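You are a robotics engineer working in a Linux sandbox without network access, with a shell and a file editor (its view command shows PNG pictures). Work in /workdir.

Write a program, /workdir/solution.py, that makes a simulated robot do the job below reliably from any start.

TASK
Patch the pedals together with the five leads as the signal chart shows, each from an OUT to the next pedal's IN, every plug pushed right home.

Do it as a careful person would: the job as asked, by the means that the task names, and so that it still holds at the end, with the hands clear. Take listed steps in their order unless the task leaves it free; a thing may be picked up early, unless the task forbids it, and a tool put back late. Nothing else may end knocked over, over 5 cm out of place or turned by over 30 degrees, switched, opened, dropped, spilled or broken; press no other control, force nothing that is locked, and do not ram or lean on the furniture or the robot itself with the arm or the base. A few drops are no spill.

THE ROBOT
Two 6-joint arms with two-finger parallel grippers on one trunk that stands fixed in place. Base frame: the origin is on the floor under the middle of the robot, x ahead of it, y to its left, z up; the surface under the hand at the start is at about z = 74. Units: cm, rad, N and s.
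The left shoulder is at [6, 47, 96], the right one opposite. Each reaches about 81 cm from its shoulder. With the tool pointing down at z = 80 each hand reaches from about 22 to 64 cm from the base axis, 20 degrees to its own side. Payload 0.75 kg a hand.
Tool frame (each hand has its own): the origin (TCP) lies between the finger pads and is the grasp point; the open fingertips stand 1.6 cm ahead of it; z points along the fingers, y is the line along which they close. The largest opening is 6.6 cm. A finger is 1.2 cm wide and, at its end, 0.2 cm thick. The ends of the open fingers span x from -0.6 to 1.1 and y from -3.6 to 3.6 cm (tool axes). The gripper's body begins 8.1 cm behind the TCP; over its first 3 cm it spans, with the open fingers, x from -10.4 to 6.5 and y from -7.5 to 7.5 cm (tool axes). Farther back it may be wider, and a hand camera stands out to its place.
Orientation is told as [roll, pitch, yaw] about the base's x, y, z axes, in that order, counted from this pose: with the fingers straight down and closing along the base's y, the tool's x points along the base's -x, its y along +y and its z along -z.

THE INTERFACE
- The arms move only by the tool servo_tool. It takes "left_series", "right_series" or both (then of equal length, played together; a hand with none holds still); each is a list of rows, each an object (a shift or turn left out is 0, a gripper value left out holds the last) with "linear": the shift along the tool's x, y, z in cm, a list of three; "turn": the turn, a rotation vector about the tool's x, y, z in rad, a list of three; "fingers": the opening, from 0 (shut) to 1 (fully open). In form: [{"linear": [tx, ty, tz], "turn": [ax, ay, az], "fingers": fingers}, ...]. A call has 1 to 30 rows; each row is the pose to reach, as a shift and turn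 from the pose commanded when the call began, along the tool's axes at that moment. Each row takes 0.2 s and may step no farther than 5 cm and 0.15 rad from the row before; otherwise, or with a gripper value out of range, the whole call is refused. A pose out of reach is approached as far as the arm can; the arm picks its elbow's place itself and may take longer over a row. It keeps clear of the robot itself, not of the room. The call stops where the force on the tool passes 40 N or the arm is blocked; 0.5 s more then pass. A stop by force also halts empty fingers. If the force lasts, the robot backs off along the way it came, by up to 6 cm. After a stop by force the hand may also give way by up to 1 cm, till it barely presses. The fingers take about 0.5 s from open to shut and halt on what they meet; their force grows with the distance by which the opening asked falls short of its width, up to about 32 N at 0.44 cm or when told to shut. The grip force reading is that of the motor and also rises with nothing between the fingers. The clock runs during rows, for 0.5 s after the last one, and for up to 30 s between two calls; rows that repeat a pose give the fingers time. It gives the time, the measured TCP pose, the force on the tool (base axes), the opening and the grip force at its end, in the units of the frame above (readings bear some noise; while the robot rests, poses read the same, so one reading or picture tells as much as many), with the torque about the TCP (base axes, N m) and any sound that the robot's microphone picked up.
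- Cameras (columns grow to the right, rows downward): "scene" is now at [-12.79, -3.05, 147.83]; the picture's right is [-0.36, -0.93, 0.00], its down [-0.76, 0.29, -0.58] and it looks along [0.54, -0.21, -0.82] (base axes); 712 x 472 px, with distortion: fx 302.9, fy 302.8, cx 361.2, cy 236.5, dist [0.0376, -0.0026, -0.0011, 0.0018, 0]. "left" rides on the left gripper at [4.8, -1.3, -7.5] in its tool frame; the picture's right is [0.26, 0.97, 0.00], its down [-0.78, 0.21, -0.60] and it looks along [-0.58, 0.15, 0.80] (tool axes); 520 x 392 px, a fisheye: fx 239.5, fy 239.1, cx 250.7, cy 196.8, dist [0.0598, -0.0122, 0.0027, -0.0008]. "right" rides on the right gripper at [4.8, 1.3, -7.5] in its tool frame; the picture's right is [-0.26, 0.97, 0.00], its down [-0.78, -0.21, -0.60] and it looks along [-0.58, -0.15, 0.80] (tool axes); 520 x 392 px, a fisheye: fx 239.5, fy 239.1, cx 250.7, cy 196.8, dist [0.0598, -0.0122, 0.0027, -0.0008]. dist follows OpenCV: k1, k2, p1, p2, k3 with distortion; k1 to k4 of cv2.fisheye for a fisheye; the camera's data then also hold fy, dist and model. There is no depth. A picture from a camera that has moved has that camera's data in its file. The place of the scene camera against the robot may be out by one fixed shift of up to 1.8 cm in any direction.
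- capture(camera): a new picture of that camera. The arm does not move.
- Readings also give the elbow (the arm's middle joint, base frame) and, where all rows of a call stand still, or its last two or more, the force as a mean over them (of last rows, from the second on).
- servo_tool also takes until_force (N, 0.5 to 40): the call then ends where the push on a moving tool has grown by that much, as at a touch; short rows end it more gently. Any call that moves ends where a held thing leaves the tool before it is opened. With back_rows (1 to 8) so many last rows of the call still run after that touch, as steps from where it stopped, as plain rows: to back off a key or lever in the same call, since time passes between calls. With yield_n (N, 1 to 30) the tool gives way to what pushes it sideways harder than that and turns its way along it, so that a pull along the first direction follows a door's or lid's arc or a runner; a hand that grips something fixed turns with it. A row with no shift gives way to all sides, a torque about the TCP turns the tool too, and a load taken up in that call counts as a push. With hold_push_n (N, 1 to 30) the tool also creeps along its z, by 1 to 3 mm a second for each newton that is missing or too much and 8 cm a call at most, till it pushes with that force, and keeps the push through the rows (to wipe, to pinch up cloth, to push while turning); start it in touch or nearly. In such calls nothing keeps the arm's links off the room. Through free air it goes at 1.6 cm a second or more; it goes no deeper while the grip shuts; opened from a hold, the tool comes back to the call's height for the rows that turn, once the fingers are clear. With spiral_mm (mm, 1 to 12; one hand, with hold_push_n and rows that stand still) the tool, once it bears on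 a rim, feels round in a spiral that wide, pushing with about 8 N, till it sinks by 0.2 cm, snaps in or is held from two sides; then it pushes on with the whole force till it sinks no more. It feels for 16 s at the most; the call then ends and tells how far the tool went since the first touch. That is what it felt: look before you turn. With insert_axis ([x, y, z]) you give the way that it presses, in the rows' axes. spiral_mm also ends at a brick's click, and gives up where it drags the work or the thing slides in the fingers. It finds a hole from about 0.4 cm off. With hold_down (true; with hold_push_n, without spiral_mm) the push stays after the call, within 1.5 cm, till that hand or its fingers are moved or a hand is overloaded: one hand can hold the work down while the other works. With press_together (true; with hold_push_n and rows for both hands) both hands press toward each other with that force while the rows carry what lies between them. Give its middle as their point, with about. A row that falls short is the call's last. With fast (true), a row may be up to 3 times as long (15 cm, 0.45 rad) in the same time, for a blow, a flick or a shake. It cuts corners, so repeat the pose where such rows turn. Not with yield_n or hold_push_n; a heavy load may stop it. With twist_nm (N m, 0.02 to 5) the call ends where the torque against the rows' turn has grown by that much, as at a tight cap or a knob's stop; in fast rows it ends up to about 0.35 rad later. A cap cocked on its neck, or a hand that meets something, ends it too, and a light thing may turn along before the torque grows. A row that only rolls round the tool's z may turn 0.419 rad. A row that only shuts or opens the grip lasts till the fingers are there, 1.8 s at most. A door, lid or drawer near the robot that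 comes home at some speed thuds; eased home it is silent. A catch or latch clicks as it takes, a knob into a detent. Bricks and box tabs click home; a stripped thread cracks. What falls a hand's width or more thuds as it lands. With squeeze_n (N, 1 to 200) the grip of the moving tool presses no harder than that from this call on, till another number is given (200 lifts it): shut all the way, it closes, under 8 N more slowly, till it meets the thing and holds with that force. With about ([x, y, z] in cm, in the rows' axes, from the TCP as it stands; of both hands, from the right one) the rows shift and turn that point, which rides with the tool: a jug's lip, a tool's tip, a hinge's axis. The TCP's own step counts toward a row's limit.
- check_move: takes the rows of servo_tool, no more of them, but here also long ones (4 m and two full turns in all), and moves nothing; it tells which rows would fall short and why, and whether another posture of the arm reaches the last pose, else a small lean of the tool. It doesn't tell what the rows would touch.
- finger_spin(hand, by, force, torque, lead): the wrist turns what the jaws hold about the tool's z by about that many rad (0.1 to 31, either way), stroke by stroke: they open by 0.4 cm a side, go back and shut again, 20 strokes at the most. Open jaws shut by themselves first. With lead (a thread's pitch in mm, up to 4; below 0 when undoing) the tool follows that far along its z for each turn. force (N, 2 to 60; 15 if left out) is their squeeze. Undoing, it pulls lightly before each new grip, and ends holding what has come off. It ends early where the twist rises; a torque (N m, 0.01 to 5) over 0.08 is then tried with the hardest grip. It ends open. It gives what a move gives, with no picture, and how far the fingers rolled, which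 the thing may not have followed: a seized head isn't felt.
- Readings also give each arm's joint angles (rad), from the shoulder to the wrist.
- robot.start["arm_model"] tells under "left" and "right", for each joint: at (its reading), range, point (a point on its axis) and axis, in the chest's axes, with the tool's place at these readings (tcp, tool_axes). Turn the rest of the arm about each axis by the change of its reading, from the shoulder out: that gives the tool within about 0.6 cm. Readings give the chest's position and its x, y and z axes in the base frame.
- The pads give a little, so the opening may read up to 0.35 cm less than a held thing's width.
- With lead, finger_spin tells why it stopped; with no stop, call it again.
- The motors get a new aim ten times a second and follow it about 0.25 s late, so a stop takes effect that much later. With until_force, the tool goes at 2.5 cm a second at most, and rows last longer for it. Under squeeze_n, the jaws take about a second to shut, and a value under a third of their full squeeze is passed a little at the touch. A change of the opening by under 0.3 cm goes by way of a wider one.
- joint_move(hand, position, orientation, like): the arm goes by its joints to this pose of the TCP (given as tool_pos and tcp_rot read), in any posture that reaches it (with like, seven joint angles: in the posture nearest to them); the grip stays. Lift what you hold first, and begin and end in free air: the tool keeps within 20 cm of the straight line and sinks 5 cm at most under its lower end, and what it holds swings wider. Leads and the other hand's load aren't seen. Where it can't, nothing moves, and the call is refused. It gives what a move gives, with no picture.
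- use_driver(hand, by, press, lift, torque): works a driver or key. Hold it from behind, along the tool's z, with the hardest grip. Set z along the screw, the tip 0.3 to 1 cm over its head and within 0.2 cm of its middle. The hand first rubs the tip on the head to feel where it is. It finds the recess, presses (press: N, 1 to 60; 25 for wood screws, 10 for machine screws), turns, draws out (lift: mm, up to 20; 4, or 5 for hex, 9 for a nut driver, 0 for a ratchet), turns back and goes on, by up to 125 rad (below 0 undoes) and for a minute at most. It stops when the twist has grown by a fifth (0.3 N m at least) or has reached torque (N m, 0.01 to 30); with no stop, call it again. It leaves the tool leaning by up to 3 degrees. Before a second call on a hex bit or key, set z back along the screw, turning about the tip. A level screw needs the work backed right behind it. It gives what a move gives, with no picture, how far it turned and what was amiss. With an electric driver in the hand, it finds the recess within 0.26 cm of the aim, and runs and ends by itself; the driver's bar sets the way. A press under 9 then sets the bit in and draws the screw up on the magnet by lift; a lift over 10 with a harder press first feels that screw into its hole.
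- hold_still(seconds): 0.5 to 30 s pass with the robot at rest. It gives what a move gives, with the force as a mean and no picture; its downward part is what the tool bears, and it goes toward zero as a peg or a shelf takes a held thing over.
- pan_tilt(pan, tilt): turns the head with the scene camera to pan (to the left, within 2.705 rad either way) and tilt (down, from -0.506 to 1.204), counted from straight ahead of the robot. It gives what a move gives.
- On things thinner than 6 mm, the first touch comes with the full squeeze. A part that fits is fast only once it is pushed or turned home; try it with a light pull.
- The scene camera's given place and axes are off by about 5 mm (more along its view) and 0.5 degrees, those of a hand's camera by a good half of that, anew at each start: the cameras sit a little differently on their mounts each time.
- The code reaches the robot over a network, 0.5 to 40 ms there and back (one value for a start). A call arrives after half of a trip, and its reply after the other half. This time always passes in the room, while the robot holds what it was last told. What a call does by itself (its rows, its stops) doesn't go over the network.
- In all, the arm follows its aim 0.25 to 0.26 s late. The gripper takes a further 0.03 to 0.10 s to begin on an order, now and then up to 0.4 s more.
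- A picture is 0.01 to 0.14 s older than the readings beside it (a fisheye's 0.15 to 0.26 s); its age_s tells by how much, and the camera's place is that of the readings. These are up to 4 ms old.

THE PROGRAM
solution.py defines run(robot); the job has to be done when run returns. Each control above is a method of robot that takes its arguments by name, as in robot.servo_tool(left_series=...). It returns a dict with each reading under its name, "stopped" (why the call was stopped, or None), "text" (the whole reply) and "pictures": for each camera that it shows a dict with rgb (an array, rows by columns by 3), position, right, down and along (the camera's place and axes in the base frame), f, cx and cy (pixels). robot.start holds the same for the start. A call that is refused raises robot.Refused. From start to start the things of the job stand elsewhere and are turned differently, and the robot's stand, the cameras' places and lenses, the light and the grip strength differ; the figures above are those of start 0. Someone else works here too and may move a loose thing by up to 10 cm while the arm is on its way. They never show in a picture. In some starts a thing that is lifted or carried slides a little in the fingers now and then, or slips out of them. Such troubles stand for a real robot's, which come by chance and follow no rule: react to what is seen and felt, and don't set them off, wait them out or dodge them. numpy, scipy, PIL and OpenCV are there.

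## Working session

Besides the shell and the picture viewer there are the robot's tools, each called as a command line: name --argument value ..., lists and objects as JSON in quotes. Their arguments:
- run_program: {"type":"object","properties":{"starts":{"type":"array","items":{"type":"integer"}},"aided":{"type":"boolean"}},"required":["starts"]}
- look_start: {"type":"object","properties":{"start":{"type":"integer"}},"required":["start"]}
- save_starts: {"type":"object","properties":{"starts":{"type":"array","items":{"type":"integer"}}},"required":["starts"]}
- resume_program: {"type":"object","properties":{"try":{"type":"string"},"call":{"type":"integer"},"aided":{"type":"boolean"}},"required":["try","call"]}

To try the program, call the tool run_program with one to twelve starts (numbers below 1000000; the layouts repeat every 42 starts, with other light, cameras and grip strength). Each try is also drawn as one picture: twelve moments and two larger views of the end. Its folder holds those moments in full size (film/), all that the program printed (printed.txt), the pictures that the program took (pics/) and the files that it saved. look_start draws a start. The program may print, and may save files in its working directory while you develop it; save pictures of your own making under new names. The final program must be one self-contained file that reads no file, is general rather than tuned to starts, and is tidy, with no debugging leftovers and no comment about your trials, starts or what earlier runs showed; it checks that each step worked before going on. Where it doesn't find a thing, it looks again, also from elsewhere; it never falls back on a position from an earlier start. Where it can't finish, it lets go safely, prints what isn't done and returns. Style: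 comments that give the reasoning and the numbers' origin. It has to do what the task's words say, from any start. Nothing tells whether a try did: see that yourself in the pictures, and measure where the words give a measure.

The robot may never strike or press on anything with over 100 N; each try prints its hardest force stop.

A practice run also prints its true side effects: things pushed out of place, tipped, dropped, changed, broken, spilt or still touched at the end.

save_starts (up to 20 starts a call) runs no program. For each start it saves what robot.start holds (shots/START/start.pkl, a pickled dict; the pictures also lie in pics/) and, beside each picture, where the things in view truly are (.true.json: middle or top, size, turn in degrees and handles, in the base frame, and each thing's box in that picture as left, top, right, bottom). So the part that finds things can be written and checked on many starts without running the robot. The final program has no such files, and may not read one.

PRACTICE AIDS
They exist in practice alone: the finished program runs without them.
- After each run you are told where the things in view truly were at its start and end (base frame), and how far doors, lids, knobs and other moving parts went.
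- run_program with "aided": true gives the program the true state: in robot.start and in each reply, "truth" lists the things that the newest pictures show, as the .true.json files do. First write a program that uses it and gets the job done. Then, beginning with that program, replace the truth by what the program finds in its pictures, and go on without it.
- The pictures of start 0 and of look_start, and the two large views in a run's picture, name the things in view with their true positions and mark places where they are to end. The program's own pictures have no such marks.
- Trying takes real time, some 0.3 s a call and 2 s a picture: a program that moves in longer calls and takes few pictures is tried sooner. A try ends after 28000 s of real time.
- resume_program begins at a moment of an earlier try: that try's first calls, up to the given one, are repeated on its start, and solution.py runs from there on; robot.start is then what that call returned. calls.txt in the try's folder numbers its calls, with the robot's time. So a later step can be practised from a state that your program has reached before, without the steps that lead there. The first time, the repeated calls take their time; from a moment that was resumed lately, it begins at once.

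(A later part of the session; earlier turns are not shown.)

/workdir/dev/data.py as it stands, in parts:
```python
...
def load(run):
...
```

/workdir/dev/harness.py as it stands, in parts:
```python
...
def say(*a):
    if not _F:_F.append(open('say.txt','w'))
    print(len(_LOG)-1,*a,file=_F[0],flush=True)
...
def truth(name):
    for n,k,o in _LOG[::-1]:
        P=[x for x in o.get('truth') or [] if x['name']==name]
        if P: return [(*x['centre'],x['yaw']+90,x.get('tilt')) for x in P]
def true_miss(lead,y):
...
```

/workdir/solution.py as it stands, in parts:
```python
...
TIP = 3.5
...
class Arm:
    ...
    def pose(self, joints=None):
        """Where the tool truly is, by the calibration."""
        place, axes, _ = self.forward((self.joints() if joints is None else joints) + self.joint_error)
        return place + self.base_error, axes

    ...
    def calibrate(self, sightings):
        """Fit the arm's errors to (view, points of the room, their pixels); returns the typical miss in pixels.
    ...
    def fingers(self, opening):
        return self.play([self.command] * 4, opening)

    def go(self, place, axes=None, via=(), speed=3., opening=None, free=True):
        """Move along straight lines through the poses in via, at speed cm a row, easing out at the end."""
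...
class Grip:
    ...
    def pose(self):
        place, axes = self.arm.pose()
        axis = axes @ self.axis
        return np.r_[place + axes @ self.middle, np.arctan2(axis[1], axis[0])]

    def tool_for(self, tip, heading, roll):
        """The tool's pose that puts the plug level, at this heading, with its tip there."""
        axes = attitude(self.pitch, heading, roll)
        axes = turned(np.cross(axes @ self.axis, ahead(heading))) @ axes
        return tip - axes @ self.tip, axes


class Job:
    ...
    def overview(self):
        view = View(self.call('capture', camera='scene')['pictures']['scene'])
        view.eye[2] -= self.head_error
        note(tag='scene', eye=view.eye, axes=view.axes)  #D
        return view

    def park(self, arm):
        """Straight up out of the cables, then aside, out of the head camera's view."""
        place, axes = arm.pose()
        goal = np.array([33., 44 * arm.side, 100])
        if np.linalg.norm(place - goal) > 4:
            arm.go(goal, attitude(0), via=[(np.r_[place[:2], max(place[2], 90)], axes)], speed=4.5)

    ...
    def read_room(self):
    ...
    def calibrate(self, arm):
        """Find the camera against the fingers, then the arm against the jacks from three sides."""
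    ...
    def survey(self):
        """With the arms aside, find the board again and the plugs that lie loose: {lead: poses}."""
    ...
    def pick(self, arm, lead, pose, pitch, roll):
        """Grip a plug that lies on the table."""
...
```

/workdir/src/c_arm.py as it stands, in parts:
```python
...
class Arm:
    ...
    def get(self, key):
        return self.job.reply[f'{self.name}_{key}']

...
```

View /workdir/runs/015_start108/film.png

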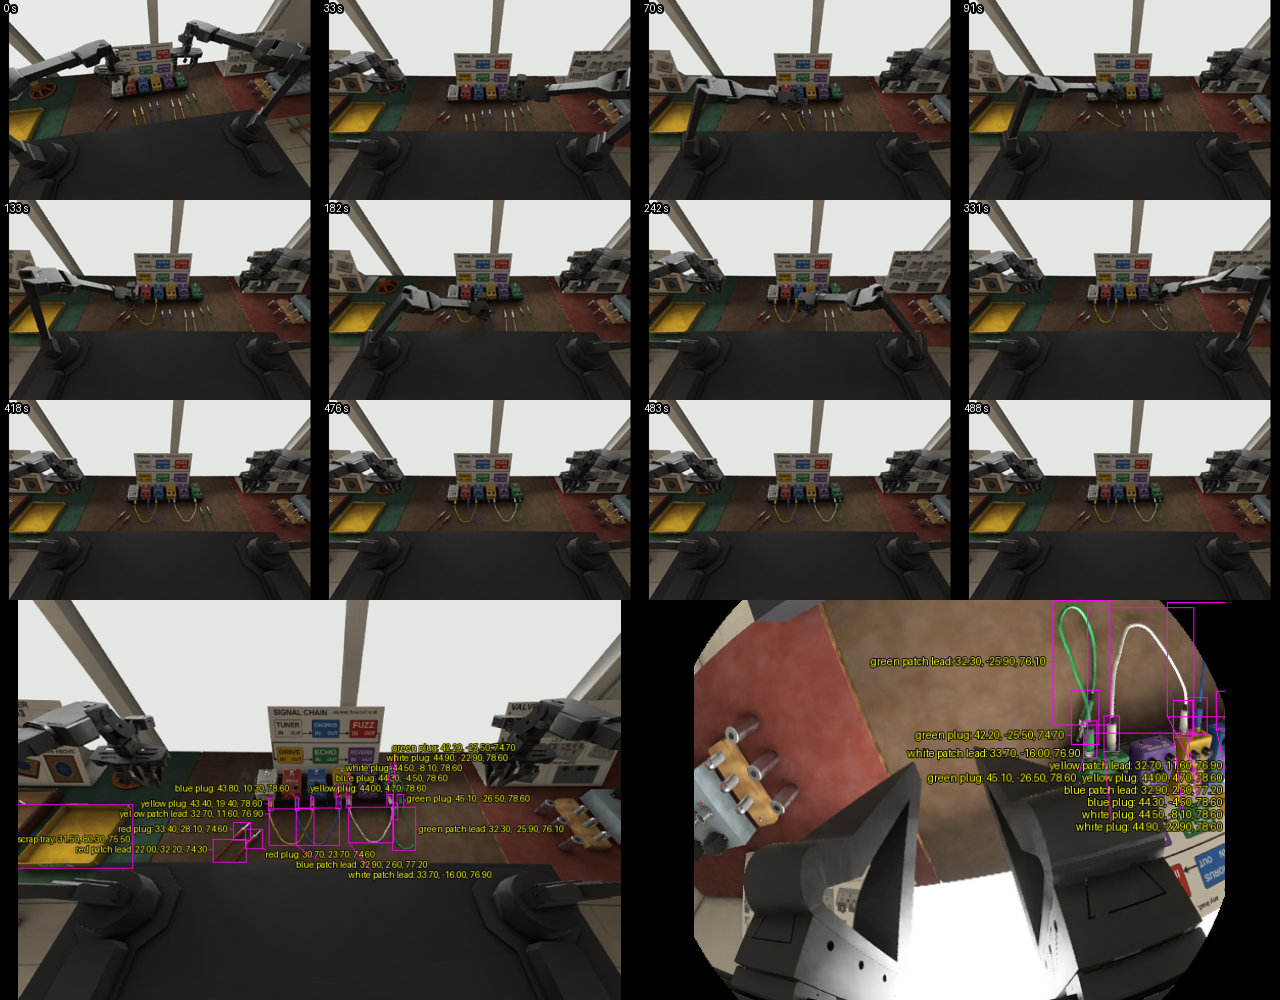

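```bash
cd /workdir && grep -v -E "^[0-9]+ (left|right) to |push|seen" runs/015_start108/say.txt | cut -c1-220 | sed -n '68,200p'
```

```text
189 plan 1.4 white 0 10
189 choose [(np.float64(0.0), 'right', array([18.,  0.,  0.]))]
191   hover [ 35.03 -20.99  74.65  -0.01] 0.87
195   low [ 35.06 -20.96  74.65  -0.01] 0.83 z (array([ 0.18, -0.05, -0.3 ,  0.  ,  0.  ]), 0.8374913930892944) [(34.7, -15.5, 74.6, 0.0, 90), (34.7, -20.7, 74.6, 0.0, 90)]
202   held touch -0.04 -0.01 1.18 [ 0.12  0.01  0.   -0.01  0.  ] 0.76 nod (array([ 0.1 ,  0.  ,  0.  , -0.01, -0.01]), 0.7655361890792847) [(34.7, -15.5, 74.6, 0.0, 90), (34.7, -20.7, 74.7, -1.0, 90)]
204   in hand [-0.08  0.    0.   -0.01 -0.04] 0.53
204   rings {5: 0.69, 7: 0.85} moved [-0.96 -0.06  0.    0.01]
206   in hand [-0.05  0.    0.   -0.01 -0.02] 0.65
206   rings {7: 0.85, 10: 0.85} moved [-0.01 -0.01  0.   -0.  ]
210   in hand [-0.08  0.01  0.   -0.01 -0.03] 0.61
210   face (array([0.  , 0.04]), 0.7369076013565063) miss [-0.47  0.1  -0.03] TRUE d -0.54 l 0.14 v -0.10 yaw 0 tilt 90
222      | heard: snap
226   rings [8, 9, 11]
226   seat [ 0.    0.03  0.   -0.01  0.  ] 0.82 TRUE d 2.86 l 0.02 v -0.06 yaw 0 tilt 91
226 RESULT white 10 3.0
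228 board [46.03 -1.9  78.6   0.03] [(50.8, -1.5, 78.5, 2.0, 0)]
228 choose [(np.float64(0.1), 'right', array([18.,  0.,  0.]))]
230   hover [ 37.46 -12.32  74.65   0.74] 0.82
234   low [ 37.53 -12.24  74.65   0.74] 0.81 z (array([ 0.23, -0.05, -0.3 ,  0.  ,  0.  ]), 0.8206934332847595) [(37.1, -12.1, 74.7, 43.0, 90), (44.9, -22.9, 78.6, 2.0, 91)]
240   held touch 0.01 0.02 1.23 [ 0.03 -0.03  0.    0.    0.  ] 0.74 nod (array([ 0.03, -0.03,  0.  , -0.  , -0.02]), 0.7438312768936157) [(37.1, -12.1, 74.7, 43.0, 90), (44.9, -22.9, 78.6, 2.0, 91)]
242   in hand [-0.03  0.01  0.    0.   -0.02] 0.53
242   rings {2: 0.78, 5: 0.73} moved [-1.24 -0.16  0.   -0.  ]
244   in hand [-0.03  0.01  0.    0.   -0.02] 0.65
244   rings {2: 0.68, 7: 0.83} moved [0.35 0.1  0.   0.01]
248   in hand [-0.25  0.03  0.   -0.03 -0.16] 0.6
248   face (array([0.17, 0.01]), 0.6986193060874939) miss [-0.53  0.07 -0.06] TRUE d -0.53 l 0.11 v 0.00 yaw 1 tilt 90
262      | heard: snap
266   rings [5, 8, 9]
266   seat [ 0.1  -0.01  0.   -0.01  0.  ] 0.82 TRUE d 2.97 l 0.02 v -0.06 yaw 0 tilt 91
266 RESULT white 7 3.1
268 board [46.06 -1.88 78.6   0.03] [(50.8, -1.5, 78.5, 2.0, 0)]
268 plan 1.4 green 0 11
268 choose [(np.float64(0.7), 'right', array([11.,  0.,  0.]))]
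270   hover [ 38.   -32.68  74.65   0.11] 0.89
274   low [ 38.1  -32.68  74.65   0.11] 0.86 z (array([ 0.25, -0.08, -0.4 ,  0.  ,  0.  ]), 0.8734058737754822) [(37.1, -27.2, 74.6, 7.0, 90), (37.7, -32.4, 74.6, 7.0, 90)]
280   held touch 0.05 0.04 1.2 [ 0.03  0.    0.   -0.03  0.  ] 0.82 nod (array([ 0.03,  0.  ,  0.  , -0.03, -0.01]), 0.8178929686546326) [(37.1, -27.2, 74.6, 7.0, 90), (37.7, -32.6, 74.7, 5.0, 91)]
282   in hand [ 0.    0.01  0.   -0.03 -0.04] 0.54
282   rings {8: 0.79} moved [-0.91 -0.03  0.   -0.  ]
284   in hand [-0.03  0.03  0.   -0.03 -0.01] 0.69
284   rings {8: 0.8, 11: 0.82} moved [-0.03 -0.07  0.    0.01]
288   in hand [ 0.    0.    0.   -0.02 -0.01] 0.6
288   face (array([-0.01, -0.04]), 0.6607595086097717) miss [-0.46  0.07  0.07] TRUE d -0.47 l 0.03 v 0.04 yaw 0 tilt 91
302      | heard: snap
306   rings []
306   seat [-0.12  0.04  0.   -0.01  0.  ] 0.72 TRUE d 2.93 l 0.01 v -0.06 yaw 0 tilt 91
306 RESULT green 11 2.8750000000000004
308 board [46.13 -1.92 78.6   0.04] [(50.8, -1.5, 78.5, 2.0, 0)]
309 board [46.13 -1.92 78.6   0.04] [(50.8, -1.5, 78.5, 2.0, 0)]
310 board [46.13 -1.92 78.6   0.04] [(50.8, -1.5, 78.5, 2.0, 0)]
311 board [46.13 -1.92 78.6   0.04] [(50.8, -1.5, 78.5, 2.0, 0)]
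312 board [46.13 -1.92 78.6   0.04] [(50.8, -1.5, 78.5, 2.0, 0)]
313 board [46.13 -1.92 78.6   0.04] [(50.8, -1.5, 78.5, 2.0, 0)]
```

```bash
cd /workdir && grep -v -E "^[0-9]+ (left|right) to " runs/015_start109/say.txt | grep -v -E "seen (blue|white|green)" | cut -c1-240
```

```text
8 fingers [-0.04  0.33  0.04] [ 0.4  0.2  0.5 -1.6 -0.5  0.6 -0.5  0.9]
15 calibrated left [ 0.68 -0.26 -0.31 -0.75 -0.44  2.24] [-1.07  0.24 -0.11] [-0.04  0.33  0.04] 0.2602032571481345
19 fingers [-0.28 -0.22  0.48] [-1.6 -0.9  0.5 -1.5  0.7  1.3  0.4  1.2]
26 calibrated right [-0.02 -0.07  0.24 -0.94  1.56  2.89] [-0.47  0.34  0.15] [-0.28 -0.22  0.48] 0.30632824176596785
27   seen red [32.09 13.38 74.65  0.09] 0.84
27   seen red [32.32  7.86 74.65  0.08] 0.81
27   seen yellow [41.21  9.96 74.65  0.02] 0.79
27   seen yellow [41.54  4.76 74.65  0.03] 0.78
27 board [47.79 -2.14 78.6   0.03] [(54.7, -1.9, 78.5, 2.0, 0)]
27 plan 2.1 red 0 2
27 choose [(np.float64(0.0), 'left', array([18.,  0., -0.]))]
29   hover [32.12 13.58 74.65  0.07] 0.86
33   low [32.22 13.51 74.65  0.07] 0.77 z (array([ 0.2 ,  0.04, -0.25,  0.  ,  0.  ]), 0.7789797186851501) [(32.9, 13.5, 74.6, 4.0, 90), (33.1, 8.1, 74.7, 5.0, 88)]
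39   held touch 0.11 0.13 1.17 [ 0.08  0.01  0.   -0.01  0.  ] 0.68 nod (array([ 0.08,  0.01,  0.  , -0.01,  0.  ]), 0.6832146048545837) [(33.0, 13.2, 74.8, 3.0, 92), (33.1, 8.1, 74.7, 5.0, 88)]
41   in hand [-0.05  0.    0.   -0.01 -0.03] 0.56
41   rings {6: 0.86, 7: 0.7} moved [-0.1   0.04  0.    0.  ]
43   in hand [ 0.    0.    0.   -0.01  0.01] 0.72
43   rings {2: 0.89, 6: 0.87} moved [ 0.1  -0.03  0.   -0.01]
47   in hand [-0.1   0.    0.   -0.   -0.04] 0.58
47   face (array([-0.01,  0.04]), 0.7128828167915344) miss [-0.53  0.08 -0.01] TRUE d -0.66 l 0.00 v -0.12 yaw -1 tilt 92
48   push 0 depth -0.16 off [0.08 0.  ] rot [-0.   0.1 -0. ] [-12.  12.   2.] TRUE d -0.26 l -0.01 v -0.12 yaw -1 tilt 92
49   push 0 depth 0.19 off [ 0.1  -0.08] rot [-0.   0.1 -0.2] [-12.  12.   2.] TRUE d 0.04 l -0.02 v -0.12 yaw -1 tilt 92
50   push 0 depth 0.46 off [ 0.06 -0.14] rot [ 0.1  0.1 -0.1] [-11.  12.   2.] TRUE d 0.34 l -0.03 v -0.22 yaw -1 tilt 92
51   push 0 depth 0.76 off [ 0.08 -0.11] rot [ 0.1  0.1 -0.1] [-13.  12.   3.] TRUE d 0.64 l -0.04 v -0.22 yaw -1 tilt 92
52   push 0 depth 1.14 off [ 0.1  -0.13] rot [-0.   0.1  0. ] [-14.  14.   4.] TRUE d 1.04 l -0.06 v -0.22 yaw -1 tilt 92
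53   push 0 depth 1.30 off [ 0.04 -0.13] rot [0.1 0.4 0.3] [-19.  15.   4.] TRUE d 1.14 l 0.00 v -0.16 yaw 0 tilt 91
54   push 0 depth 1.45 off [ 0.01 -0.13] rot [0.2 0.5 0.3] [-17.  14.   4.] TRUE d 1.34 l -0.01 v -0.22 yaw 0 tilt 92
55   push 0 depth 1.67 off [ 0.02 -0.11] rot [0.2 0.4 0.3] [-16.  14.   4.] TRUE d 1.54 l -0.01 v -0.22 yaw 0 tilt 92
56   push 0 depth 1.87 off [ 0.   -0.13] rot [0.2 0.5 0.4] [-18.  14.   5.] TRUE d 1.74 l -0.02 v -0.22 yaw 0 tilt 92
57   push 0 depth 1.90 off [-0.02 -0.13] rot [0.2 0.6 0.5] [-20.  16.   6.] TRUE d 1.74 l -0.02 v -0.22 yaw 0 tilt 92
58   push 2 depth 1.94 off [-0.02 -0.12] rot [0.2 0.7 0.4] [-21.  15.   6.] TRUE d 1.84 l -0.02 v -0.16 yaw 0 tilt 91
59   push 4 depth 1.99 off [-0.03 -0.13] rot [0.1 0.7 0.5] [-24.  15.   6.] TRUE d 1.84 l -0.02 v -0.16 yaw 0 tilt 91
60   push 6 depth 2.03 off [-0.01 -0.13] rot [0.2 0.6 0.5] [-25.  15.   5.] TRUE d 1.94 l -0.03 v -0.22 yaw 0 tilt 92
61   push 8 depth 2.11 off [-0.04 -0.11] rot [0.  0.6 0.7] [-20.   7.   5.] TRUE d 2.04 l 0.03 v -0.22 yaw 1 tilt 92
62   push 10 depth 2.37 off [-0.03 -0.11] rot [0.1 0.6 0.3] [-27.  15.   3.] TRUE d 2.24 l -0.04 v -0.22 yaw 0 tilt 92
63   push 10 depth 2.63 off [-0.01 -0.1 ] rot [0.1 0.5 0.2] [-27.  14.   2.] TRUE d 2.54 l 0.05 v -0.22 yaw 0 tilt 92
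64   push 10 depth 2.86 off [-0.02 -0.13] rot [-0.1  0.3  0.3] [-29.  16.   3.] TRUE d 2.74 l 0.05 v -0.22 yaw 0 tilt 92
65      | heard: snap
65   push 10 depth 3.11 off [-0.01 -0.11] rot [-0.1  0.3  0.4] [-31.  18.   4.] TRUE d 2.94 l 0.04 v -0.22 yaw 0 tilt 92
69   rings [0, 1, 3, 4, 5]
69   seat [ 0.08 -0.03  0.   -0.01  0.  ] 0.73 TRUE d 3.04 l 0.03 v -0.06 yaw 0 tilt 91
69 RESULT red 2 3.075
71   seen yellow [41.23  9.95 74.65  0.03] 0.78
71   seen yellow [41.56  4.7  74.65  0.03] 0.69
71   seen red [43.15  6.03 74.65 -0.26] 0.6
71 board [47.82 -2.28 78.6   0.03] [(54.7, -1.9, 78.5, 2.0, 0)]
71 choose [(np.float64(1.9), 'left', array([ 25.,   0., -20.]))]
73   hover [43.25  5.98 74.65 -0.24] 0.72
77   low [43.4   5.96 74.65 -0.24] 0.69 z (array([ 0.1,  0. , -0.1,  0. ,  0. ]), 0.6998422145843506) [(47.7, 13.5, 78.6, 2.0, 91), (44.0, 5.9, 74.7, -13.0, 90)]
83 TROUBLE the fingers shut to 2.41 on the red plug
85   seen yellow [41.18 10.   74.65  0.  ] 0.73
85   seen yellow [41.53  5.5  74.65  0.  ] 0.7
85   seen red [44.74  7.22 74.65 -0.1 ] 0.63
85 board [47.82 -2.28 78.6   0.03] [(54.7, -1.9, 78.5, 2.0, 0)]
85 choose [(np.float64(1.9), 'left', array([ 25.,   0., -20.]))]
87   hover [44.67  7.25 74.65 -0.16] 0.75
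91   low [44.84  7.17 74.65 -0.17] 0.78 z (array([ 0.1,  0. , -0.1,  0. ,  0. ]), 0.7801086902618408) [(47.7, 13.5, 78.6, 2.0, 91), (45.4, 7.2, 74.7, -9.0, 90)]
96   held touch 0.96 1.12 0.96 [0.12 0.06 0.   0.   0.  ] 0.66 nod (array([ 0.12,  0.06,  0.  ,  0.  , -0.02]), 0.6685561537742615) [(47.7, 13.5, 78.6, 2.0, 91), (45.4, 6.5, 74.7, -9.0, 90)]
97      | stopped in row 3 (left hand): the held thing left the tool; the commanded pose is now the measured one
98 TROUBLE the red plug slipped out of the fingers
100   seen yellow [41.21  9.98 74.65 -0.  ] 0.74
100   seen yellow [41.56  5.4  74.65 -0.04] 0.66
100   seen red [44.79  6.72 74.65 -0.19] 0.59
100 board [47.82 -2.28 78.6   0.03] [(54.7, -1.9, 78.5, 2.0, 0)]
100 choose [(np.float64(1.9), 'left', array([ 25.,   0., -20.]))]
102   hover [44.72  6.65 74.65 -0.18] 0.67
106   low [44.89  6.6  74.65 -0.19] 0.69 z (array([ 0.35,  0.06, -0.35,  0.  ,  0.  ]), 0.7134412527084351) [(47.7, 13.5, 78.6, 2.0, 91), (45.5, 6.6, 74.7, -10.0, 90)]
112 TROUBLE the fingers shut to 1.9 on the red plug
114   seen yellow [41.34  9.97 74.65 -0.04] 0.76
114   seen yellow [41.34  5.92 74.65 -0.07] 0.67
114 board [47.82 -2.28 78.6   0.03] [(54.7, -1.9, 78.5, 2.0, 0)]
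114 TROUBLE the second red plug is not to be seen
115   seen yellow [41.33  9.97 74.65 -0.04] 0.77
115   seen yellow [41.19  5.92 74.65 -0.07] 0.66
115 board [47.82 -2.28 78.6   0.03] [(54.7, -1.9, 78.5, 2.0, 0)]
115 TROUBLE the second red plug is not to be seen
116   seen yellow [41.36  9.97 74.65 -0.04] 0.76
116   seen yellow [41.34  5.94 74.65 -0.06] 0.66
116 board [47.82 -2.28 78.6   0.03] [(54.7, -1.9, 78.5, 2.0, 0)]
```

```bash
cd /workdir; grep -E "^[0-9]+ (left|right) to " runs/015_start108/say.txt | cut -c1-220 | sed -n '12,45p'
```

```text
31 left to [30.6  5.6 77.4] err [-0.02 -0.13  0.13] rot [-0.3 -0.3 -0.5] dq [ 2. -4.  3. -5. -7. -1.] way [ 0  1  1 -1 -1  1] c [  1. -12.  -3.   7.   3.  -0.] w [ 1. 18.  6.  4.  5.  2.] F [ 2. -5.  7.] 
34 left to [31.   5.9 76.3] err [-0.21  0.12  0.01] rot [ 0.4  0.1 -0. ] dq [ 3. -2.  3.  2.  6. -1.] way [-1  1  1 -1 -1  1] c [  0. -12.  -4.   7.   1.  -0.] w [ 2. 18.  6.  4.  5.  2.] F [-2.  1.  8.] 
35 left to [31.   5.9 75.9] err [-0.19  0.01  0.36] rot [ 0.2  0.1 -0.2] dq [ 3. -9.  2.  5. 10. -7.] way [-1  1 -1 -1 -1  1] c [  0. -12.  -4.   7.   1.  -0.] w [ 2. 18.  6.  4.  5.  2.] F [-12.  21.  15.] 
39 left to [35.6  3.2 84.8] err [-0.24  0.03 -0.18] rot [0.4 0.4 0.2] dq [ 3.  3. -2.  5.  9.  3.] way [-1  1 -1  1 -1 -1] c [ -2. -15.  -2.   3.  -3.  -0.] w [ 2. 17.  4.  2.  6.  2.] F [-7. 11.  2.] 
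41 left to [36.4  2.9 80.3] err [-0.12  0.12  0.  ] rot [0.2 0.1 0.1] dq [ 1. -3.  4. -0.  3.  3.] way [-1  1 -1  1  1 -1] c [ -2. -13.  -4.   3.  -3.  -1.] w [ 2. 17.  5.  2.  6.  2.] F [-8. 13.  2.] 
43 left to [38.1  4.2 80.3] err [ 0.07 -0.04 -0.04] rot [-0.2  0.3  0.4] dq [-2.  3. -5.  7.  2.  1.] way [-1 -1  1  1 -1 -1] c [ -1. -13.  -2.   1.  -3.  -1.] w [ 2. 18.  6.  2.  6.  2.] F [  7. -13.  -6.] 
44 left to [39.   4.2 80.3] err [-0.16  0.16 -0.13] rot [0.2 0.1 0. ] dq [ 2. -2.  8. -4. -1.  5.] way [-1  1 -1  1  1 -1] c [ -2. -13.  -4.   2.  -4.  -2.] w [ 2. 18.  7.  2.  5.  3.] F [-9. 12.  5.] 
45 left to [39.6  4.2 80.3] err [ 0.02 -0.06 -0.05] rot [ 0.1 -0.2 -0.1] dq [ 1.  3. -3. -5.  0.  4.] way [-1  1 -1  1  1 -1] c [ -2. -14.  -4.   2.  -5.  -2.] w [ 2. 17.  7.  3.  5.  3.] F [-8. 13.  3.] 
61 left to [41.6  4.3 87.2] err [ 0.05  0.1  -0.23] rot [0.1 0.1 0.1] dq [-2.  3.  2.  0. -3. -1.] way [ 1 -1  1  1  1  1] c [ -2. -15.  -4.   2.  -4.  -2.] w [ 3. 18.  7.  3.  5.  3.] F [  9. -12.  -6.] 
63 left to [ 33.  44. 100.] err [ 0.1  -0.17 -0.15] rot [-0.5 -0.2  0. ] dq [ -1.   2.   3.   9. -10.  -2.] way [-1 -1 -1 -1  1 -1] c [  1. -15.  -4.   2.   2.   2.] w [ 2. 18.  7.  3.  6.  3.] F [ 5. -2. -5.] 
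65 left to [33.3 14.4 83.3] err [ 0.05 -0.13  0.31] rot [-0.5 -0.1 -0.1] dq [-1. -7. -1.  3. -1. -4.] way [ 1  1  1 -1 -1  1] c [ -0. -11.  -6.   3.   5.   2.] w [ 2. 19.  7.  2.  5.  3.] F [ 1. -2.  6.] 
68 left to [32.9 14.5 77.4] err [0.04 0.04 0.16] rot [-0.2 -0.1  0.1] dq [-1. -5.  3. -0. -1.  0.] way [ 1  1  1 -1 -1  1] c [ 0. -8. -8.  3.  6.  2.] w [ 2. 20.  6.  2.  5.  3.] F [-5.  8.  8.] 
71 left to [33.6 14.5 76.3] err [-0.08  0.01  0.  ] rot [ 0.6  0.  -0.2] dq [ 4.  3. -5. -3. 11.  0.] way [-1  1 -1 -1 -1  1] c [ -1. -10.  -4.   3.   3.   1.] w [ 3. 19.  3.  2.  5.  3.] F [-7.  8.  9.] 
72 left to [33.6 14.5 75.9] err [-0.05  0.    0.38] rot [ 0.4  0.1 -0.2] dq [ 2. -7. -3.  3. 16. -8.] way [-1  1  1  0 -1  1] c [ -1. -10.  -4.   3.   3.   1.] w [ 3. 19.  3.  2.  5.  3.] F [-9.  9. 16.] 
76 left to [35.2 17.7 84.8] err [ 0.07 -0.08 -0.12] rot [-0.1  0.1  0.4] dq [-1.  6. -5.  3.  0.  4.] way [-1 -1  1  1 -1 -1] c [  0. -12.  -2.   3.   3.   0.] w [ 3. 21.  4.  2.  5.  3.] F [  8. -11.  -6.] 
78 left to [36.1 17.2 80.3] err [-0.22  0.16 -0.17] rot [0.3 0.2 0.2] dq [ 3.  1.  6. -2.  2.  9.] way [-1  1 -1  1  1 -1] c [ -1. -13.  -4.   3.   3.  -2.] w [ 3. 20.  5.  2.  5.  5.] F [-8. 10.  3.] 
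80 left to [37.6 18.9 80.3] err [ 0.05 -0.03 -0.01] rot [-0.1  0.  -0.3] dq [-2.  0. -0.  3. -3. -8.] way [-1 -1  1  1 -1 -1] c [  0. -13.  -5.   1.   4.   0.] w [ 3. 20.  5.  2.  5.  4.] F [ 5. -8. -8.] 
81 left to [38.5 18.9 80.3] err [-0.02  0.   -0.07] rot [ 0.4 -0.  -0.3] dq [ 2.  3. -2. -5.  4. -0.] way [-1  1 -1  1  1 -1] c [ -1. -14.  -4.   2.   1.   0.] w [ 3. 20.  5.  3.  2.  4.] F [-8.  8.  3.] 
82 left to [39.1 19.  80.3] err [-0.09  0.05 -0.01] rot [ 0.2 -0.   0.2] dq [ 2. -1.  2. -4.  3.  8.] way [-1  1 -1  1  0 -1] c [ -1. -14.  -4.   2.   1.  -1.] w [ 3. 20.  5.  3.  2.  4.] F [-9.  8.  4.] 
101 left to [41.2 18.9 87.2] err [ 0.11 -0.05  0.03] rot [-0.3 -0.   0.3] dq [-2.  1. -3.  3. -2.  1.] way [ 1 -1  1  1  1 -1] c [ -1. -14.  -4.   0.   1.  -1.] w [ 3. 20.  5.  2.  2.  4.] F [12. -9. -7.] 
103 left to [ 33.  44. 100.] err [ 0.06 -0.07  0.01] rot [-0.3 -0.5  0.1] dq [-1. -4.  4.  5. -9. -1.] way [-1 -1 -1  1  1 -1] c [ 2. -9. -4. -6.  7.  1.] w [ 3. 19.  5.  2.  3.  4.] F [ 8. -2. -4.] 
105 left to [33.1 -0.4 83.3] err [ 0.05  0.1  -0.02] rot [ 0.5 -0.1  0.1] dq [ 0.  3. -5. -4. 10.  0.] way [ 1  1  1 -1 -1  1] c [ -1. -14.  -3.  -0.   2.  -2.] w [ 2. 18.  5.  2.  4.  3.] F [ 0. -2.  5.] 
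108 left to [32.9 -0.3 77.4] err [ 0.03 -0.03  0.12] rot [ 0.  -0.1 -0.1] dq [ 0. -2. -1. -2.  2. -1.] way [ 0  1  1 -1 -1  1] c [ -1. -14.  -3.   1.   1.  -2.] w [ 2. 18.  5.  2.  4.  3.] F [ 1. -3.  6.] 
111 left to [33.3 -0.1 76.3] err [-0.13  0.09 -0.  ] rot [ 0.4 -0.1 -0.2] dq [ 3. -1.  2. -3.  5.  0.] way [-1  1 -1 -1 -1  1] c [ -1. -13.  -3.   1.  -0.  -2.] w [ 3. 18.  5.  2.  4.  3.] F [-7. 15.  8.] 
112 left to [33.3 -0.1 75.9] err [-0.13  0.02  0.36] rot [ 0.2 -0.1 -0.1] dq [ 3. -8.  2. -1.  9. -1.] way [-1  1 -1  0 -1  1] c [ -1. -13.  -3.   1.  -0.  -2.] w [ 3. 18.  5.  2.  4.  3.] F [-10.  19.  12.] 
116 left to [35.6  8.5 84.8] err [-0.   -0.09 -0.23] rot [0.2 0.4 0.2] dq [-0.  9. -9.  7.  6. -3.] way [-1 -1  1 -1 -1 -1] c [ -0. -17.   3.  -2.  -3.   2.] w [ 3. 21.  6.  2.  5.  2.] F [  8. -15.  -5.] 
118 left to [35.9  8.1 80.3] err [-0.08  0.28 -0.21] rot [ 0.5 -0.  -0.4] dq [-0. -0.  9. -6. -3. -2.] way [-1  1 -1  1  1 -1] c [  0. -18.  -1.  -2.  -3.   3.] w [ 3. 21.  9.  2.  5.  2.] F [-8. 12.  4.] 
120 left to [37.8  9.6 80.3] err [ 0.07 -0.04  0.11] rot [-0.1 -0.2 -0.1] dq [-0. -2.  0. -3. -2.  1.] way [-1 -1  1  1 -1 -1] c [  0. -16.  -1.  -2.  -2.   3.] w [ 3. 20.  8.  2.  5.  2.] F [  8. -14.  -6.] 
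121 left to [38.7  9.6 80.3] err [ 0.05 -0.02 -0.03] rot [-0.1 -0.2 -0.2] dq [-0.  0.  2. -3. -6.  0.] way [-1  1 -1  1  1 -1] c [  1. -16.  -2.  -2.  -1.   3.] w [ 3. 20.  9.  3.  6.  2.] F [-9. 11.  2.] 
122 left to [39.3  9.6 80.3] err [-0.03 -0.   -0.04] rot [-0.1 -0.1  0.1] dq [ 1. -0.  3. -4. -4.  7.] way [-1  1 -1  1  1 -1] c [  0. -16.  -2.  -1.  -0.   2.] w [ 3. 20.  9.  4.  6.  2.] F [-8. 12.  3.] 
144 left to [41.4  9.7 87.2] err [-0.13  0.12  0.  ] rot [-0.1 -0.   0.3] dq [ 1. -5.  9. -2. -3.  9.] way [ 1 -1  1  1  1 -1] c [ -1. -13.  -2.  -1.   1.  -1.] w [ 2. 19.  9.  4.  7.  3.] F [  9. -11.  -5.] 
146 left to [ 33.  44. 100.] err [-0.1  -0.03 -0.09] rot [-0.4 -0.  -0.1] dq [-4. -3.  6.  8. -4. -7.] way [-1 -1 -1  1  1 -1] c [ 5. -8. -2. -9.  2.  7.] w [ 1. 19.  9.  3.  7.  2.] F [ 5. -1. -8.] 
148 right to [34.8 -4.5 83.3] err [0.1  0.14 0.07] rot [ 0.1 -0.3 -0.2] dq [ 1.  4. -9. -3.  3.  4.] way [ 1  1  1 -1 -1  1] c [ -1. -17.  -1.   6.   1.  -1.] w [ 2. 17.  9.  5.  4.  2.] F [2. 4. 4.] 
151 right to [34.6 -4.5 77.4] err [ 0.11 -0.09  0.04] rot [-0.2  0.1 -0.1] dq [-3.  1. -3.  0.  5. -2.] way [ 1  1  1 -1 -1  1] c [  2. -18.  -0.   6.  -1.  -1.] w [ 2. 17.  9.  5.  5.  2.] F [2. 3. 4.] 
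```

View /workdir/runs/015_start109/film.png

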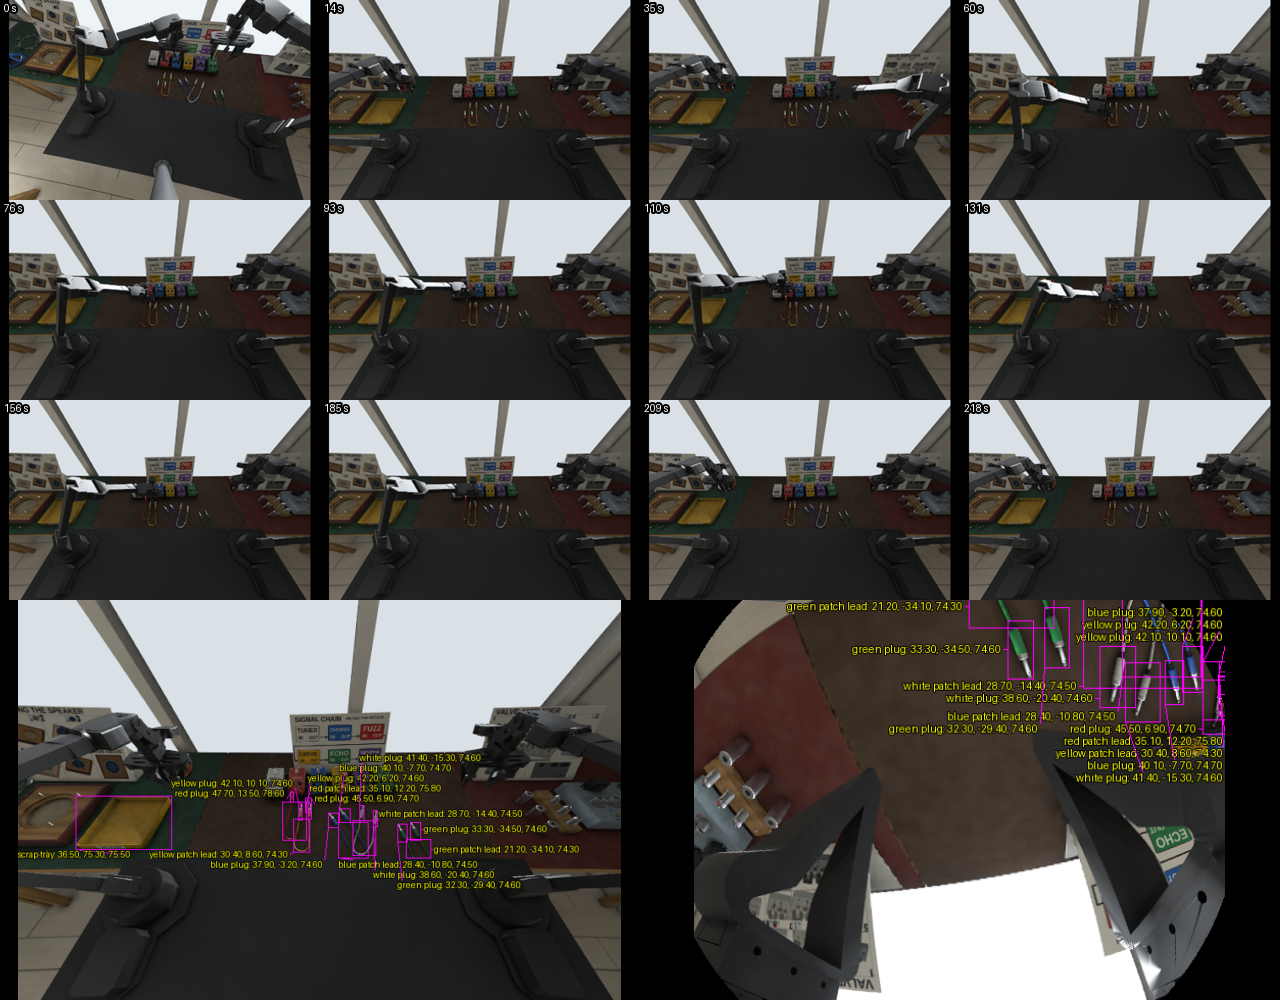

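```bash
cd /workdir && cat dev/data.py dev/mont.py; python3 - <<'E'
import pickle,numpy as np
for run,lead,rng in (('015_start109','red',range(38,72)),('015_start108','green',range(279,309)),('015_start108','yellow',range(37,65))):
    L=pickle.load(open(f'runs/{run}/log.pkl','rb'))
    print(run,lead);last=None
    for i in rng:
        n,k,o=L[i]
        T=[(x['centre'],x.get('yaw'),x.get('tilt')) for x in o.get('truth') or [] if x['name'].startswith(lead)]
        s=' '.join('%s %s/%s'%(np.round(c,1).tolist(),round(y+90) if y is not None else '',t) for c,y,t in T)
        if i<rng[0]+9 or i>rng[-1]-3:print(i,n,s)
E
```

```text
import pickle,cv2,numpy as np,glob
def load(run):
    L=pickle.load(open(glob.glob(f'runs/{run}')[0]+'/log.pkl','rb'));out=[];last=L[0][2];board=None
    for i,(n,k,o) in enumerate(L):
        if 'left_tool_pos' in o: last=o
        for x in o.get('truth') or []:
            if x['name']=='pedalboard': board=x
        if n=='capture':
            p=dict(o['pictures'][k['camera']])
            if 'png' in p: p['rgb']=cv2.imdecode(p.pop('png'),1)
            out.append(dict(i=i,cam=k['camera'],pic=p,tag=o.get('tag',''),last=last,truth=o.get('truth'),board=board,start=L[0][2]))
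    return out
import sys,cv2,numpy as np
def mont(files,out,cols=3,scale=1.0,crop=None,labels=None):
    ims=[]
    for i,f in enumerate(files):
        im=cv2.imread(f) if isinstance(f,str) else f.copy()
        if crop: im=im[crop[1]:crop[3],crop[0]:crop[2]]
        if scale!=1: im=cv2.resize(im,None,fx=scale,fy=scale,interpolation=cv2.INTER_CUBIC if scale>1 else cv2.INTER_AREA)
        lab=labels[i] if labels else (f[-28:] if isinstance(f,str) else '')
        cv2.putText(im,str(lab),(3,12),0,0.4,(0,0,0),3);cv2.putText(im,str(lab),(3,12),0,0.4,(0,255,255),1)
        ims.append(im)
    h=max(i.shape[0] for i in ims);w=max(i.shape[1] for i in ims)
    rows=(len(ims)+cols-1)//cols
    M=np.zeros((h*rows,w*cols,3),np.uint8)
    for k,im in enumerate(ims): M[k//cols*h:k//cols*h+im.shape[0],k%cols*w:k%cols*w+im.shape[1]]=im
    cv2.imwrite(out,M)
if __name__=='__main__':
    mont(sys.argv[4:],sys.argv[1],int(sys.argv[2]),float(sys.argv[3]))
015_start109 red
38 servo_tool [21.2, 9.9, 74.4] /None [33.0, 13.2, 74.8] 3/92 [33.1, 8.1, 74.7] 5/88
39 capture [21.2, 9.9, 74.4] /None [33.0, 13.2, 74.8] 3/92 [33.1, 8.1, 74.7] 5/88
40 servo_tool [27.0, 11.9, 78.7] /None [40.4, 12.2, 83.0] 1/91 [35.6, 6.3, 74.6] -10/90
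41 capture [27.0, 11.9, 78.7] /None [40.4, 12.2, 83.0] 1/91 [35.6, 6.3, 74.6] -10/90
42 servo_tool [28.3, 10.8, 75.9] /None [40.9, 12.4, 78.6] 1/92 [38.9, 6.2, 74.7] -7/90
43 capture [28.3, 10.8, 75.9] /None [40.9, 12.4, 78.7] 1/92 [38.9, 6.2, 74.7] -7/90
44 servo_tool [29.7, 11.7, 75.9] /None [42.5, 13.3, 78.7] 1/92 [39.8, 6.3, 74.7] -9/90
45 servo_tool [30.5, 11.8, 75.9] /None [43.4, 13.3, 78.6] 1/92 [40.4, 6.2, 74.7] -10/90
46 servo_tool [31.0, 12.1, 75.9] /None [44.0, 13.4, 78.6] 1/92 [40.7, 6.2, 74.7] -11/90
69 capture [34.6, 12.2, 76.0] /None [47.7, 13.5, 78.6] 2/91 [44.0, 5.9, 74.7] -13/90
70 servo_tool [34.6, 12.2, 76.0] /None [47.7, 13.5, 78.6] 2/91 [44.0, 5.9, 74.7] -13/90
71 capture [34.6, 12.2, 76.0] /None [47.7, 13.5, 78.6] 2/91 [44.0, 5.9, 74.7] -13/90
015_start108 green
279 servo_tool [25.6, -31.1, 74.3] /None [37.1, -27.2, 74.6] 7/90 [37.7, -32.6, 74.7] 5/91
280 capture [25.6, -31.1, 74.3] /None [37.1, -27.2, 74.6] 7/90 [37.7, -32.6, 74.7] 5/91
281 servo_tool [27.4, -24.7, 78.2] /None [38.5, -26.0, 74.6] -18/90 [39.0, -25.7, 83.1] 1/91
282 capture [27.4, -24.7, 78.2] /None [38.5, -26.0, 74.6] -18/90 [39.0, -25.7, 83.1] 1/91
283 servo_tool [27.1, -24.3, 75.7] /None [38.4, -26.4, 74.7] -20/90 [38.6, -25.7, 78.7] 1/91
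284 capture [27.1, -24.3, 75.7] /None [38.4, -26.4, 74.7] -20/90 [38.6, -25.7, 78.7] 1/91
285 servo_tool [28.3, -25.3, 75.8] /None [39.4, -26.2, 74.7] -20/90 [40.2, -26.6, 78.7] 2/91
286 servo_tool [29.3, -25.3, 75.7] /None [40.5, -26.0, 74.7] -18/90 [41.1, -26.7, 78.7] 2/91
287 servo_tool [29.8, -25.4, 75.8] /None [40.8, -25.9, 74.7] -18/90 [41.7, -26.6, 78.7] 2/91
306 capture [32.3, -25.9, 76.1] /None [42.2, -25.5, 74.7] -19/90 [45.1, -26.5, 78.6] 2/91
307 servo_tool [32.3, -25.9, 76.1] /None [42.2, -25.5, 74.7] -19/90 [45.1, -26.5, 78.6] 2/91
308 capture [32.3, -25.9, 76.1] /None [42.2, -25.5, 74.7] -19/90 [45.1, -26.5, 78.6] 2/91
015_start108 yellow
37 servo_tool [19.8, 6.6, 74.3] /None [30.9, 11.2, 74.6] 10/90 [31.8, 6.3, 74.7] 11/90
38 capture [19.8, 6.6, 74.3] /None [30.9, 11.2, 74.6] 10/90 [31.8, 6.3, 74.7] 11/90
39 servo_tool [23.9, 3.8, 78.0] /None [32.0, 12.9, 74.6] 33/90 [36.4, 3.4, 82.9] 3/89
40 capture [23.9, 3.8, 78.0] /None [32.0, 12.9, 74.6] 33/90 [36.4, 3.4, 82.9] 3/89
41 servo_tool [24.2, 3.6, 75.9] /None [32.2, 12.8, 74.7] 33/90 [37.3, 3.2, 78.6] 2/90
42 capture [24.2, 3.6, 75.9] /None [32.2, 12.8, 74.7] 33/90 [37.3, 3.2, 78.6] 2/90
43 servo_tool [25.8, 3.8, 76.0] /None [32.5, 13.4, 74.7] 35/90 [39.2, 4.4, 78.5] 2/90
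44 servo_tool [26.5, 4.0, 75.9] /None [32.9, 14.0, 74.7] 38/90 [39.9, 4.6, 78.5] 2/90
45 servo_tool [27.1, 4.0, 75.9] /None [33.2, 14.4, 74.7] 40/90 [40.7, 4.4, 78.5] 2/90
62 capture [30.1, 3.8, 75.8] /None [33.7, 15.7, 74.7] 52/90 [44.0, 4.6, 78.6] 3/91
63 servo_tool [30.1, 3.8, 75.8] /None [33.7, 15.7, 74.7] 52/90 [44.0, 4.6, 78.6] 3/91
64 capture [30.1, 3.8, 75.8] /None [33.7, 15.7, 74.7] 52/90 [44.0, 4.6, 78.6] 3/91
```

```bash
cd /workdir && cat > dev/build.sh <<'E'
cd /workdir; cat src/*.py $1 dev/harness.py > solution.py; python3 -c "import ast;ast.parse(open(\"solution.py\").read())"
E
cat > dev/e1.py <<'E'

def run(robot):
    J=Job(robot)
    for arm in J.arms: J.park(arm)
    J.read_room()
    for arm in J.arms: J.calibrate(arm)
    plugs=J.survey()
    for arm,lead in zip(J.arms,('red','green')):
        # take the inner plug: the other one is on the outer side
        P=sorted(plugs[lead],key=lambda p:p[1]*arm.side)
        g=J.pick(arm,lead,P[0],.2,0)
        J.overview()
        s=arm.side
        def rep(tag):
            T=truth(lead+' plug');a=g.pose()
            T=sorted(T,key=lambda t:np.linalg.norm(np.array(t[:3])-a[:3]))
            A,B=np.array(T[0]),np.array(T[-1]);C=truth(lead+' patch lead')
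            say('REP',lead,tag,'A',A[:3],'B-A %.1f %.1f z %.1f head %d tilt %d'%(B[0]-A[0],s*(B[1]-A[1]),B[2],s*B[3],B[4]),'B %.1f %.1f'%(B[0],s*B[1]))
        def at(x,y,z): return g.tool_for(np.array([x+TIP,s*y,z]),0,0)
        x0,y0=g.pose()[0],s*g.pose()[1]
        rep('start')
        for z in (79,83,87,91,95,99):
            arm.go(*at(x0,y0,z),speed=2);rep('up')
        X,Y=44,33
        for name,back,side in (('a',8,0),('b',8,6),('c',12,10),('d',14,4)):
            arm.go(*at(X-back,Y+side,99),speed=2);rep(name+' over')
            for z in (93,89,85):
                arm.go(*at(X-back,Y+side,z),speed=2);rep(name+' down')
            arm.go(*at(X-7,Y,83),speed=2);rep(name+' high')
            arm.go(*at(X-7,Y,78.6),speed=2);rep(name+' stage')
            arm.go(*at(X,Y,78.6),speed=1);rep(name+' HOME')
            arm.go(*at(X-4,Y,99),speed=2)
        arm.go(*at(X-4,Y,75),speed=2);rep('end')
        arm.fingers(3);J.park(arm)
E
sed -i "s/if P: return \[(\*x\['centre'\],x\['yaw'\]+90,x.get('tilt')) for x in P\]/if P: return [(*x['centre'],x.get('yaw',0)+90,x.get('tilt') or 0) for x in P]/" dev/harness.py; grep -n "if P" dev/harness.py; sh dev/build.sh dev/e1.py
```

```text
12:        if P: return [(*x['centre'],x.get('yaw',0)+90,x.get('tilt') or 0) for x in P]
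```

run_program --starts '[108,110]' --aided true

```text
start 108: the program ran to its end; ended at 268 s after 135 calls; force stops 0; side effects: none; picture: runs/016_start108/film.png
truly, at the start (base frame, cm): red patch lead middle [22.0, 32.2, 74.3]; red plug middle [33.4, 28.1, 74.6], turned -122.0 degrees; red plug middle [30.7, 23.7, 74.6], turned -122.0 degrees; yellow patch lead middle [19.8, 6.5, 74.3]; yellow plug middle [30.9, 11.2, 74.6], turned -80.0 degrees; yellow plug middle [31.8, 6.1, 74.6], turned -80.0 degrees; blue patch lead middle [22.6, -3.4, 74.3]; blue plug middle [34.2, 0.1, 74.6], turned -86.0 degrees; blue plug middle [34.6, -5.1, 74.6], turned -86.0 degrees; white patch lead middle [22.9, -18.0, 74.3]; white plug middle [34.7, -15.5, 74.6], turned -90.0 degrees; white plug middle [34.7, -20.7, 74.6], turned -90.0 degrees; green patch lead middle [25.7, -31.1, 74.3]; green plug middle [37.1, -27.2, 74.6], turned -83.0 degrees; green plug middle [37.7, -32.4, 74.6], turned -83.0 degrees; pedalboard middle [50.7, -1.5, 78.5], turned -88.0 degrees
truly, at the end (base frame, cm): red patch lead middle [26.3, 33.0, 74.3]; red plug middle [33.1, 43.9, 74.6], turned -45.0 degrees; red plug middle [39.5, 33.6, 74.6], turned -76.0 degrees; yellow patch lead middle [19.8, 6.5, 74.3]; yellow plug middle [30.9, 11.2, 74.6], turned -80.0 degrees; yellow plug middle [31.8, 6.1, 74.6], turned -80.0 degrees; blue patch lead middle [22.6, -3.4, 74.3]; blue plug middle [34.2, 0.1, 74.6], turned -86.0 degrees; blue plug middle [34.6, -5.1, 74.6], turned -86.0 degrees; white patch lead middle [22.9, -18.0, 74.3]; white plug middle [34.7, -15.5, 74.6], turned -90.0 degrees; white plug middle [34.7, -20.7, 74.6], turned -90.0 degrees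; green patch lead middle [26.5, -32.5, 74.3]; green plug middle [39.7, -32.9, 74.6], turned -102.0 degrees; green plug middle [33.3, -43.3, 74.6], turned -134.0 degrees; scrap tray middle [31.5, 80.3, 75.5], turned -90.0 degrees

start 110: the program ran to its end; ended at 268 s after 134 calls; force stops 0; side effects: none; picture: runs/016_start110/film.png
truly, at the start (base frame, cm): red patch lead middle [18.2, 25.4, 74.3]; red plug middle [29.7, 29.1, 74.6], turned -84.0 degrees; red plug middle [30.2, 24.0, 74.6], turned -84.0 degrees; yellow patch lead middle [22.0, 9.3, 74.3]; yellow plug middle [32.2, 15.7, 74.6], turned -70.0 degrees; yellow plug middle [34.0, 10.8, 74.6], turned -70.0 degrees; blue patch lead middle [23.0, -2.7, 74.3]; blue plug middle [35.0, -1.6, 74.6], turned -97.0 degrees; blue plug middle [34.4, -6.8, 74.6], turned -97.0 degrees; white patch lead middle [23.9, -17.2, 74.3]; white plug middle [35.9, -16.3, 74.6], turned -98.0 degrees; white plug middle [35.2, -21.5, 74.6], turned -98.0 degrees; green patch lead middle [25.5, -32.8, 74.3]; green plug middle [37.4, -30.8, 74.6], turned -92.0 degrees; green plug middle [37.2, -36.0, 74.6], turned -92.0 degrees; pedalboard middle [50.0, 0.4, 78.5], turned -92.0 degrees
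truly, at the end (base frame, cm): red patch lead middle [24.8, 32.5, 74.3]; red plug middle [31.4, 43.5, 74.6], turned -44.0 degrees; red plug middle [38.0, 33.1, 74.6], turned -78.0 degrees; yellow patch lead middle [22.0, 9.3, 74.3]; yellow plug middle [32.2, 15.7, 74.6], turned -70.0 degrees; yellow plug middle [34.0, 10.8, 74.6], turned -70.0 degrees; blue patch lead middle [23.0, -2.7, 74.3]; blue plug middle [35.0, -1.6, 74.6], turned -97.0 degrees; blue plug middle [34.4, -6.8, 74.6], turned -97.0 degrees; white patch lead middle [23.9, -17.2, 74.3]; white plug middle [35.9, -16.3, 74.6], turned -98.0 degrees; white plug middle [35.2, -21.5, 74.6], turned -98.0 degrees; green patch lead middle [25.4, -32.8, 74.3]; green plug middle [38.4, -33.3, 74.6], turned -102.0 degrees; green plug middle [32.7, -43.1, 74.6], turned -131.0 degrees; scrap tray middle [31.5, 80.3, 75.5], turned -90.0 degrees
```

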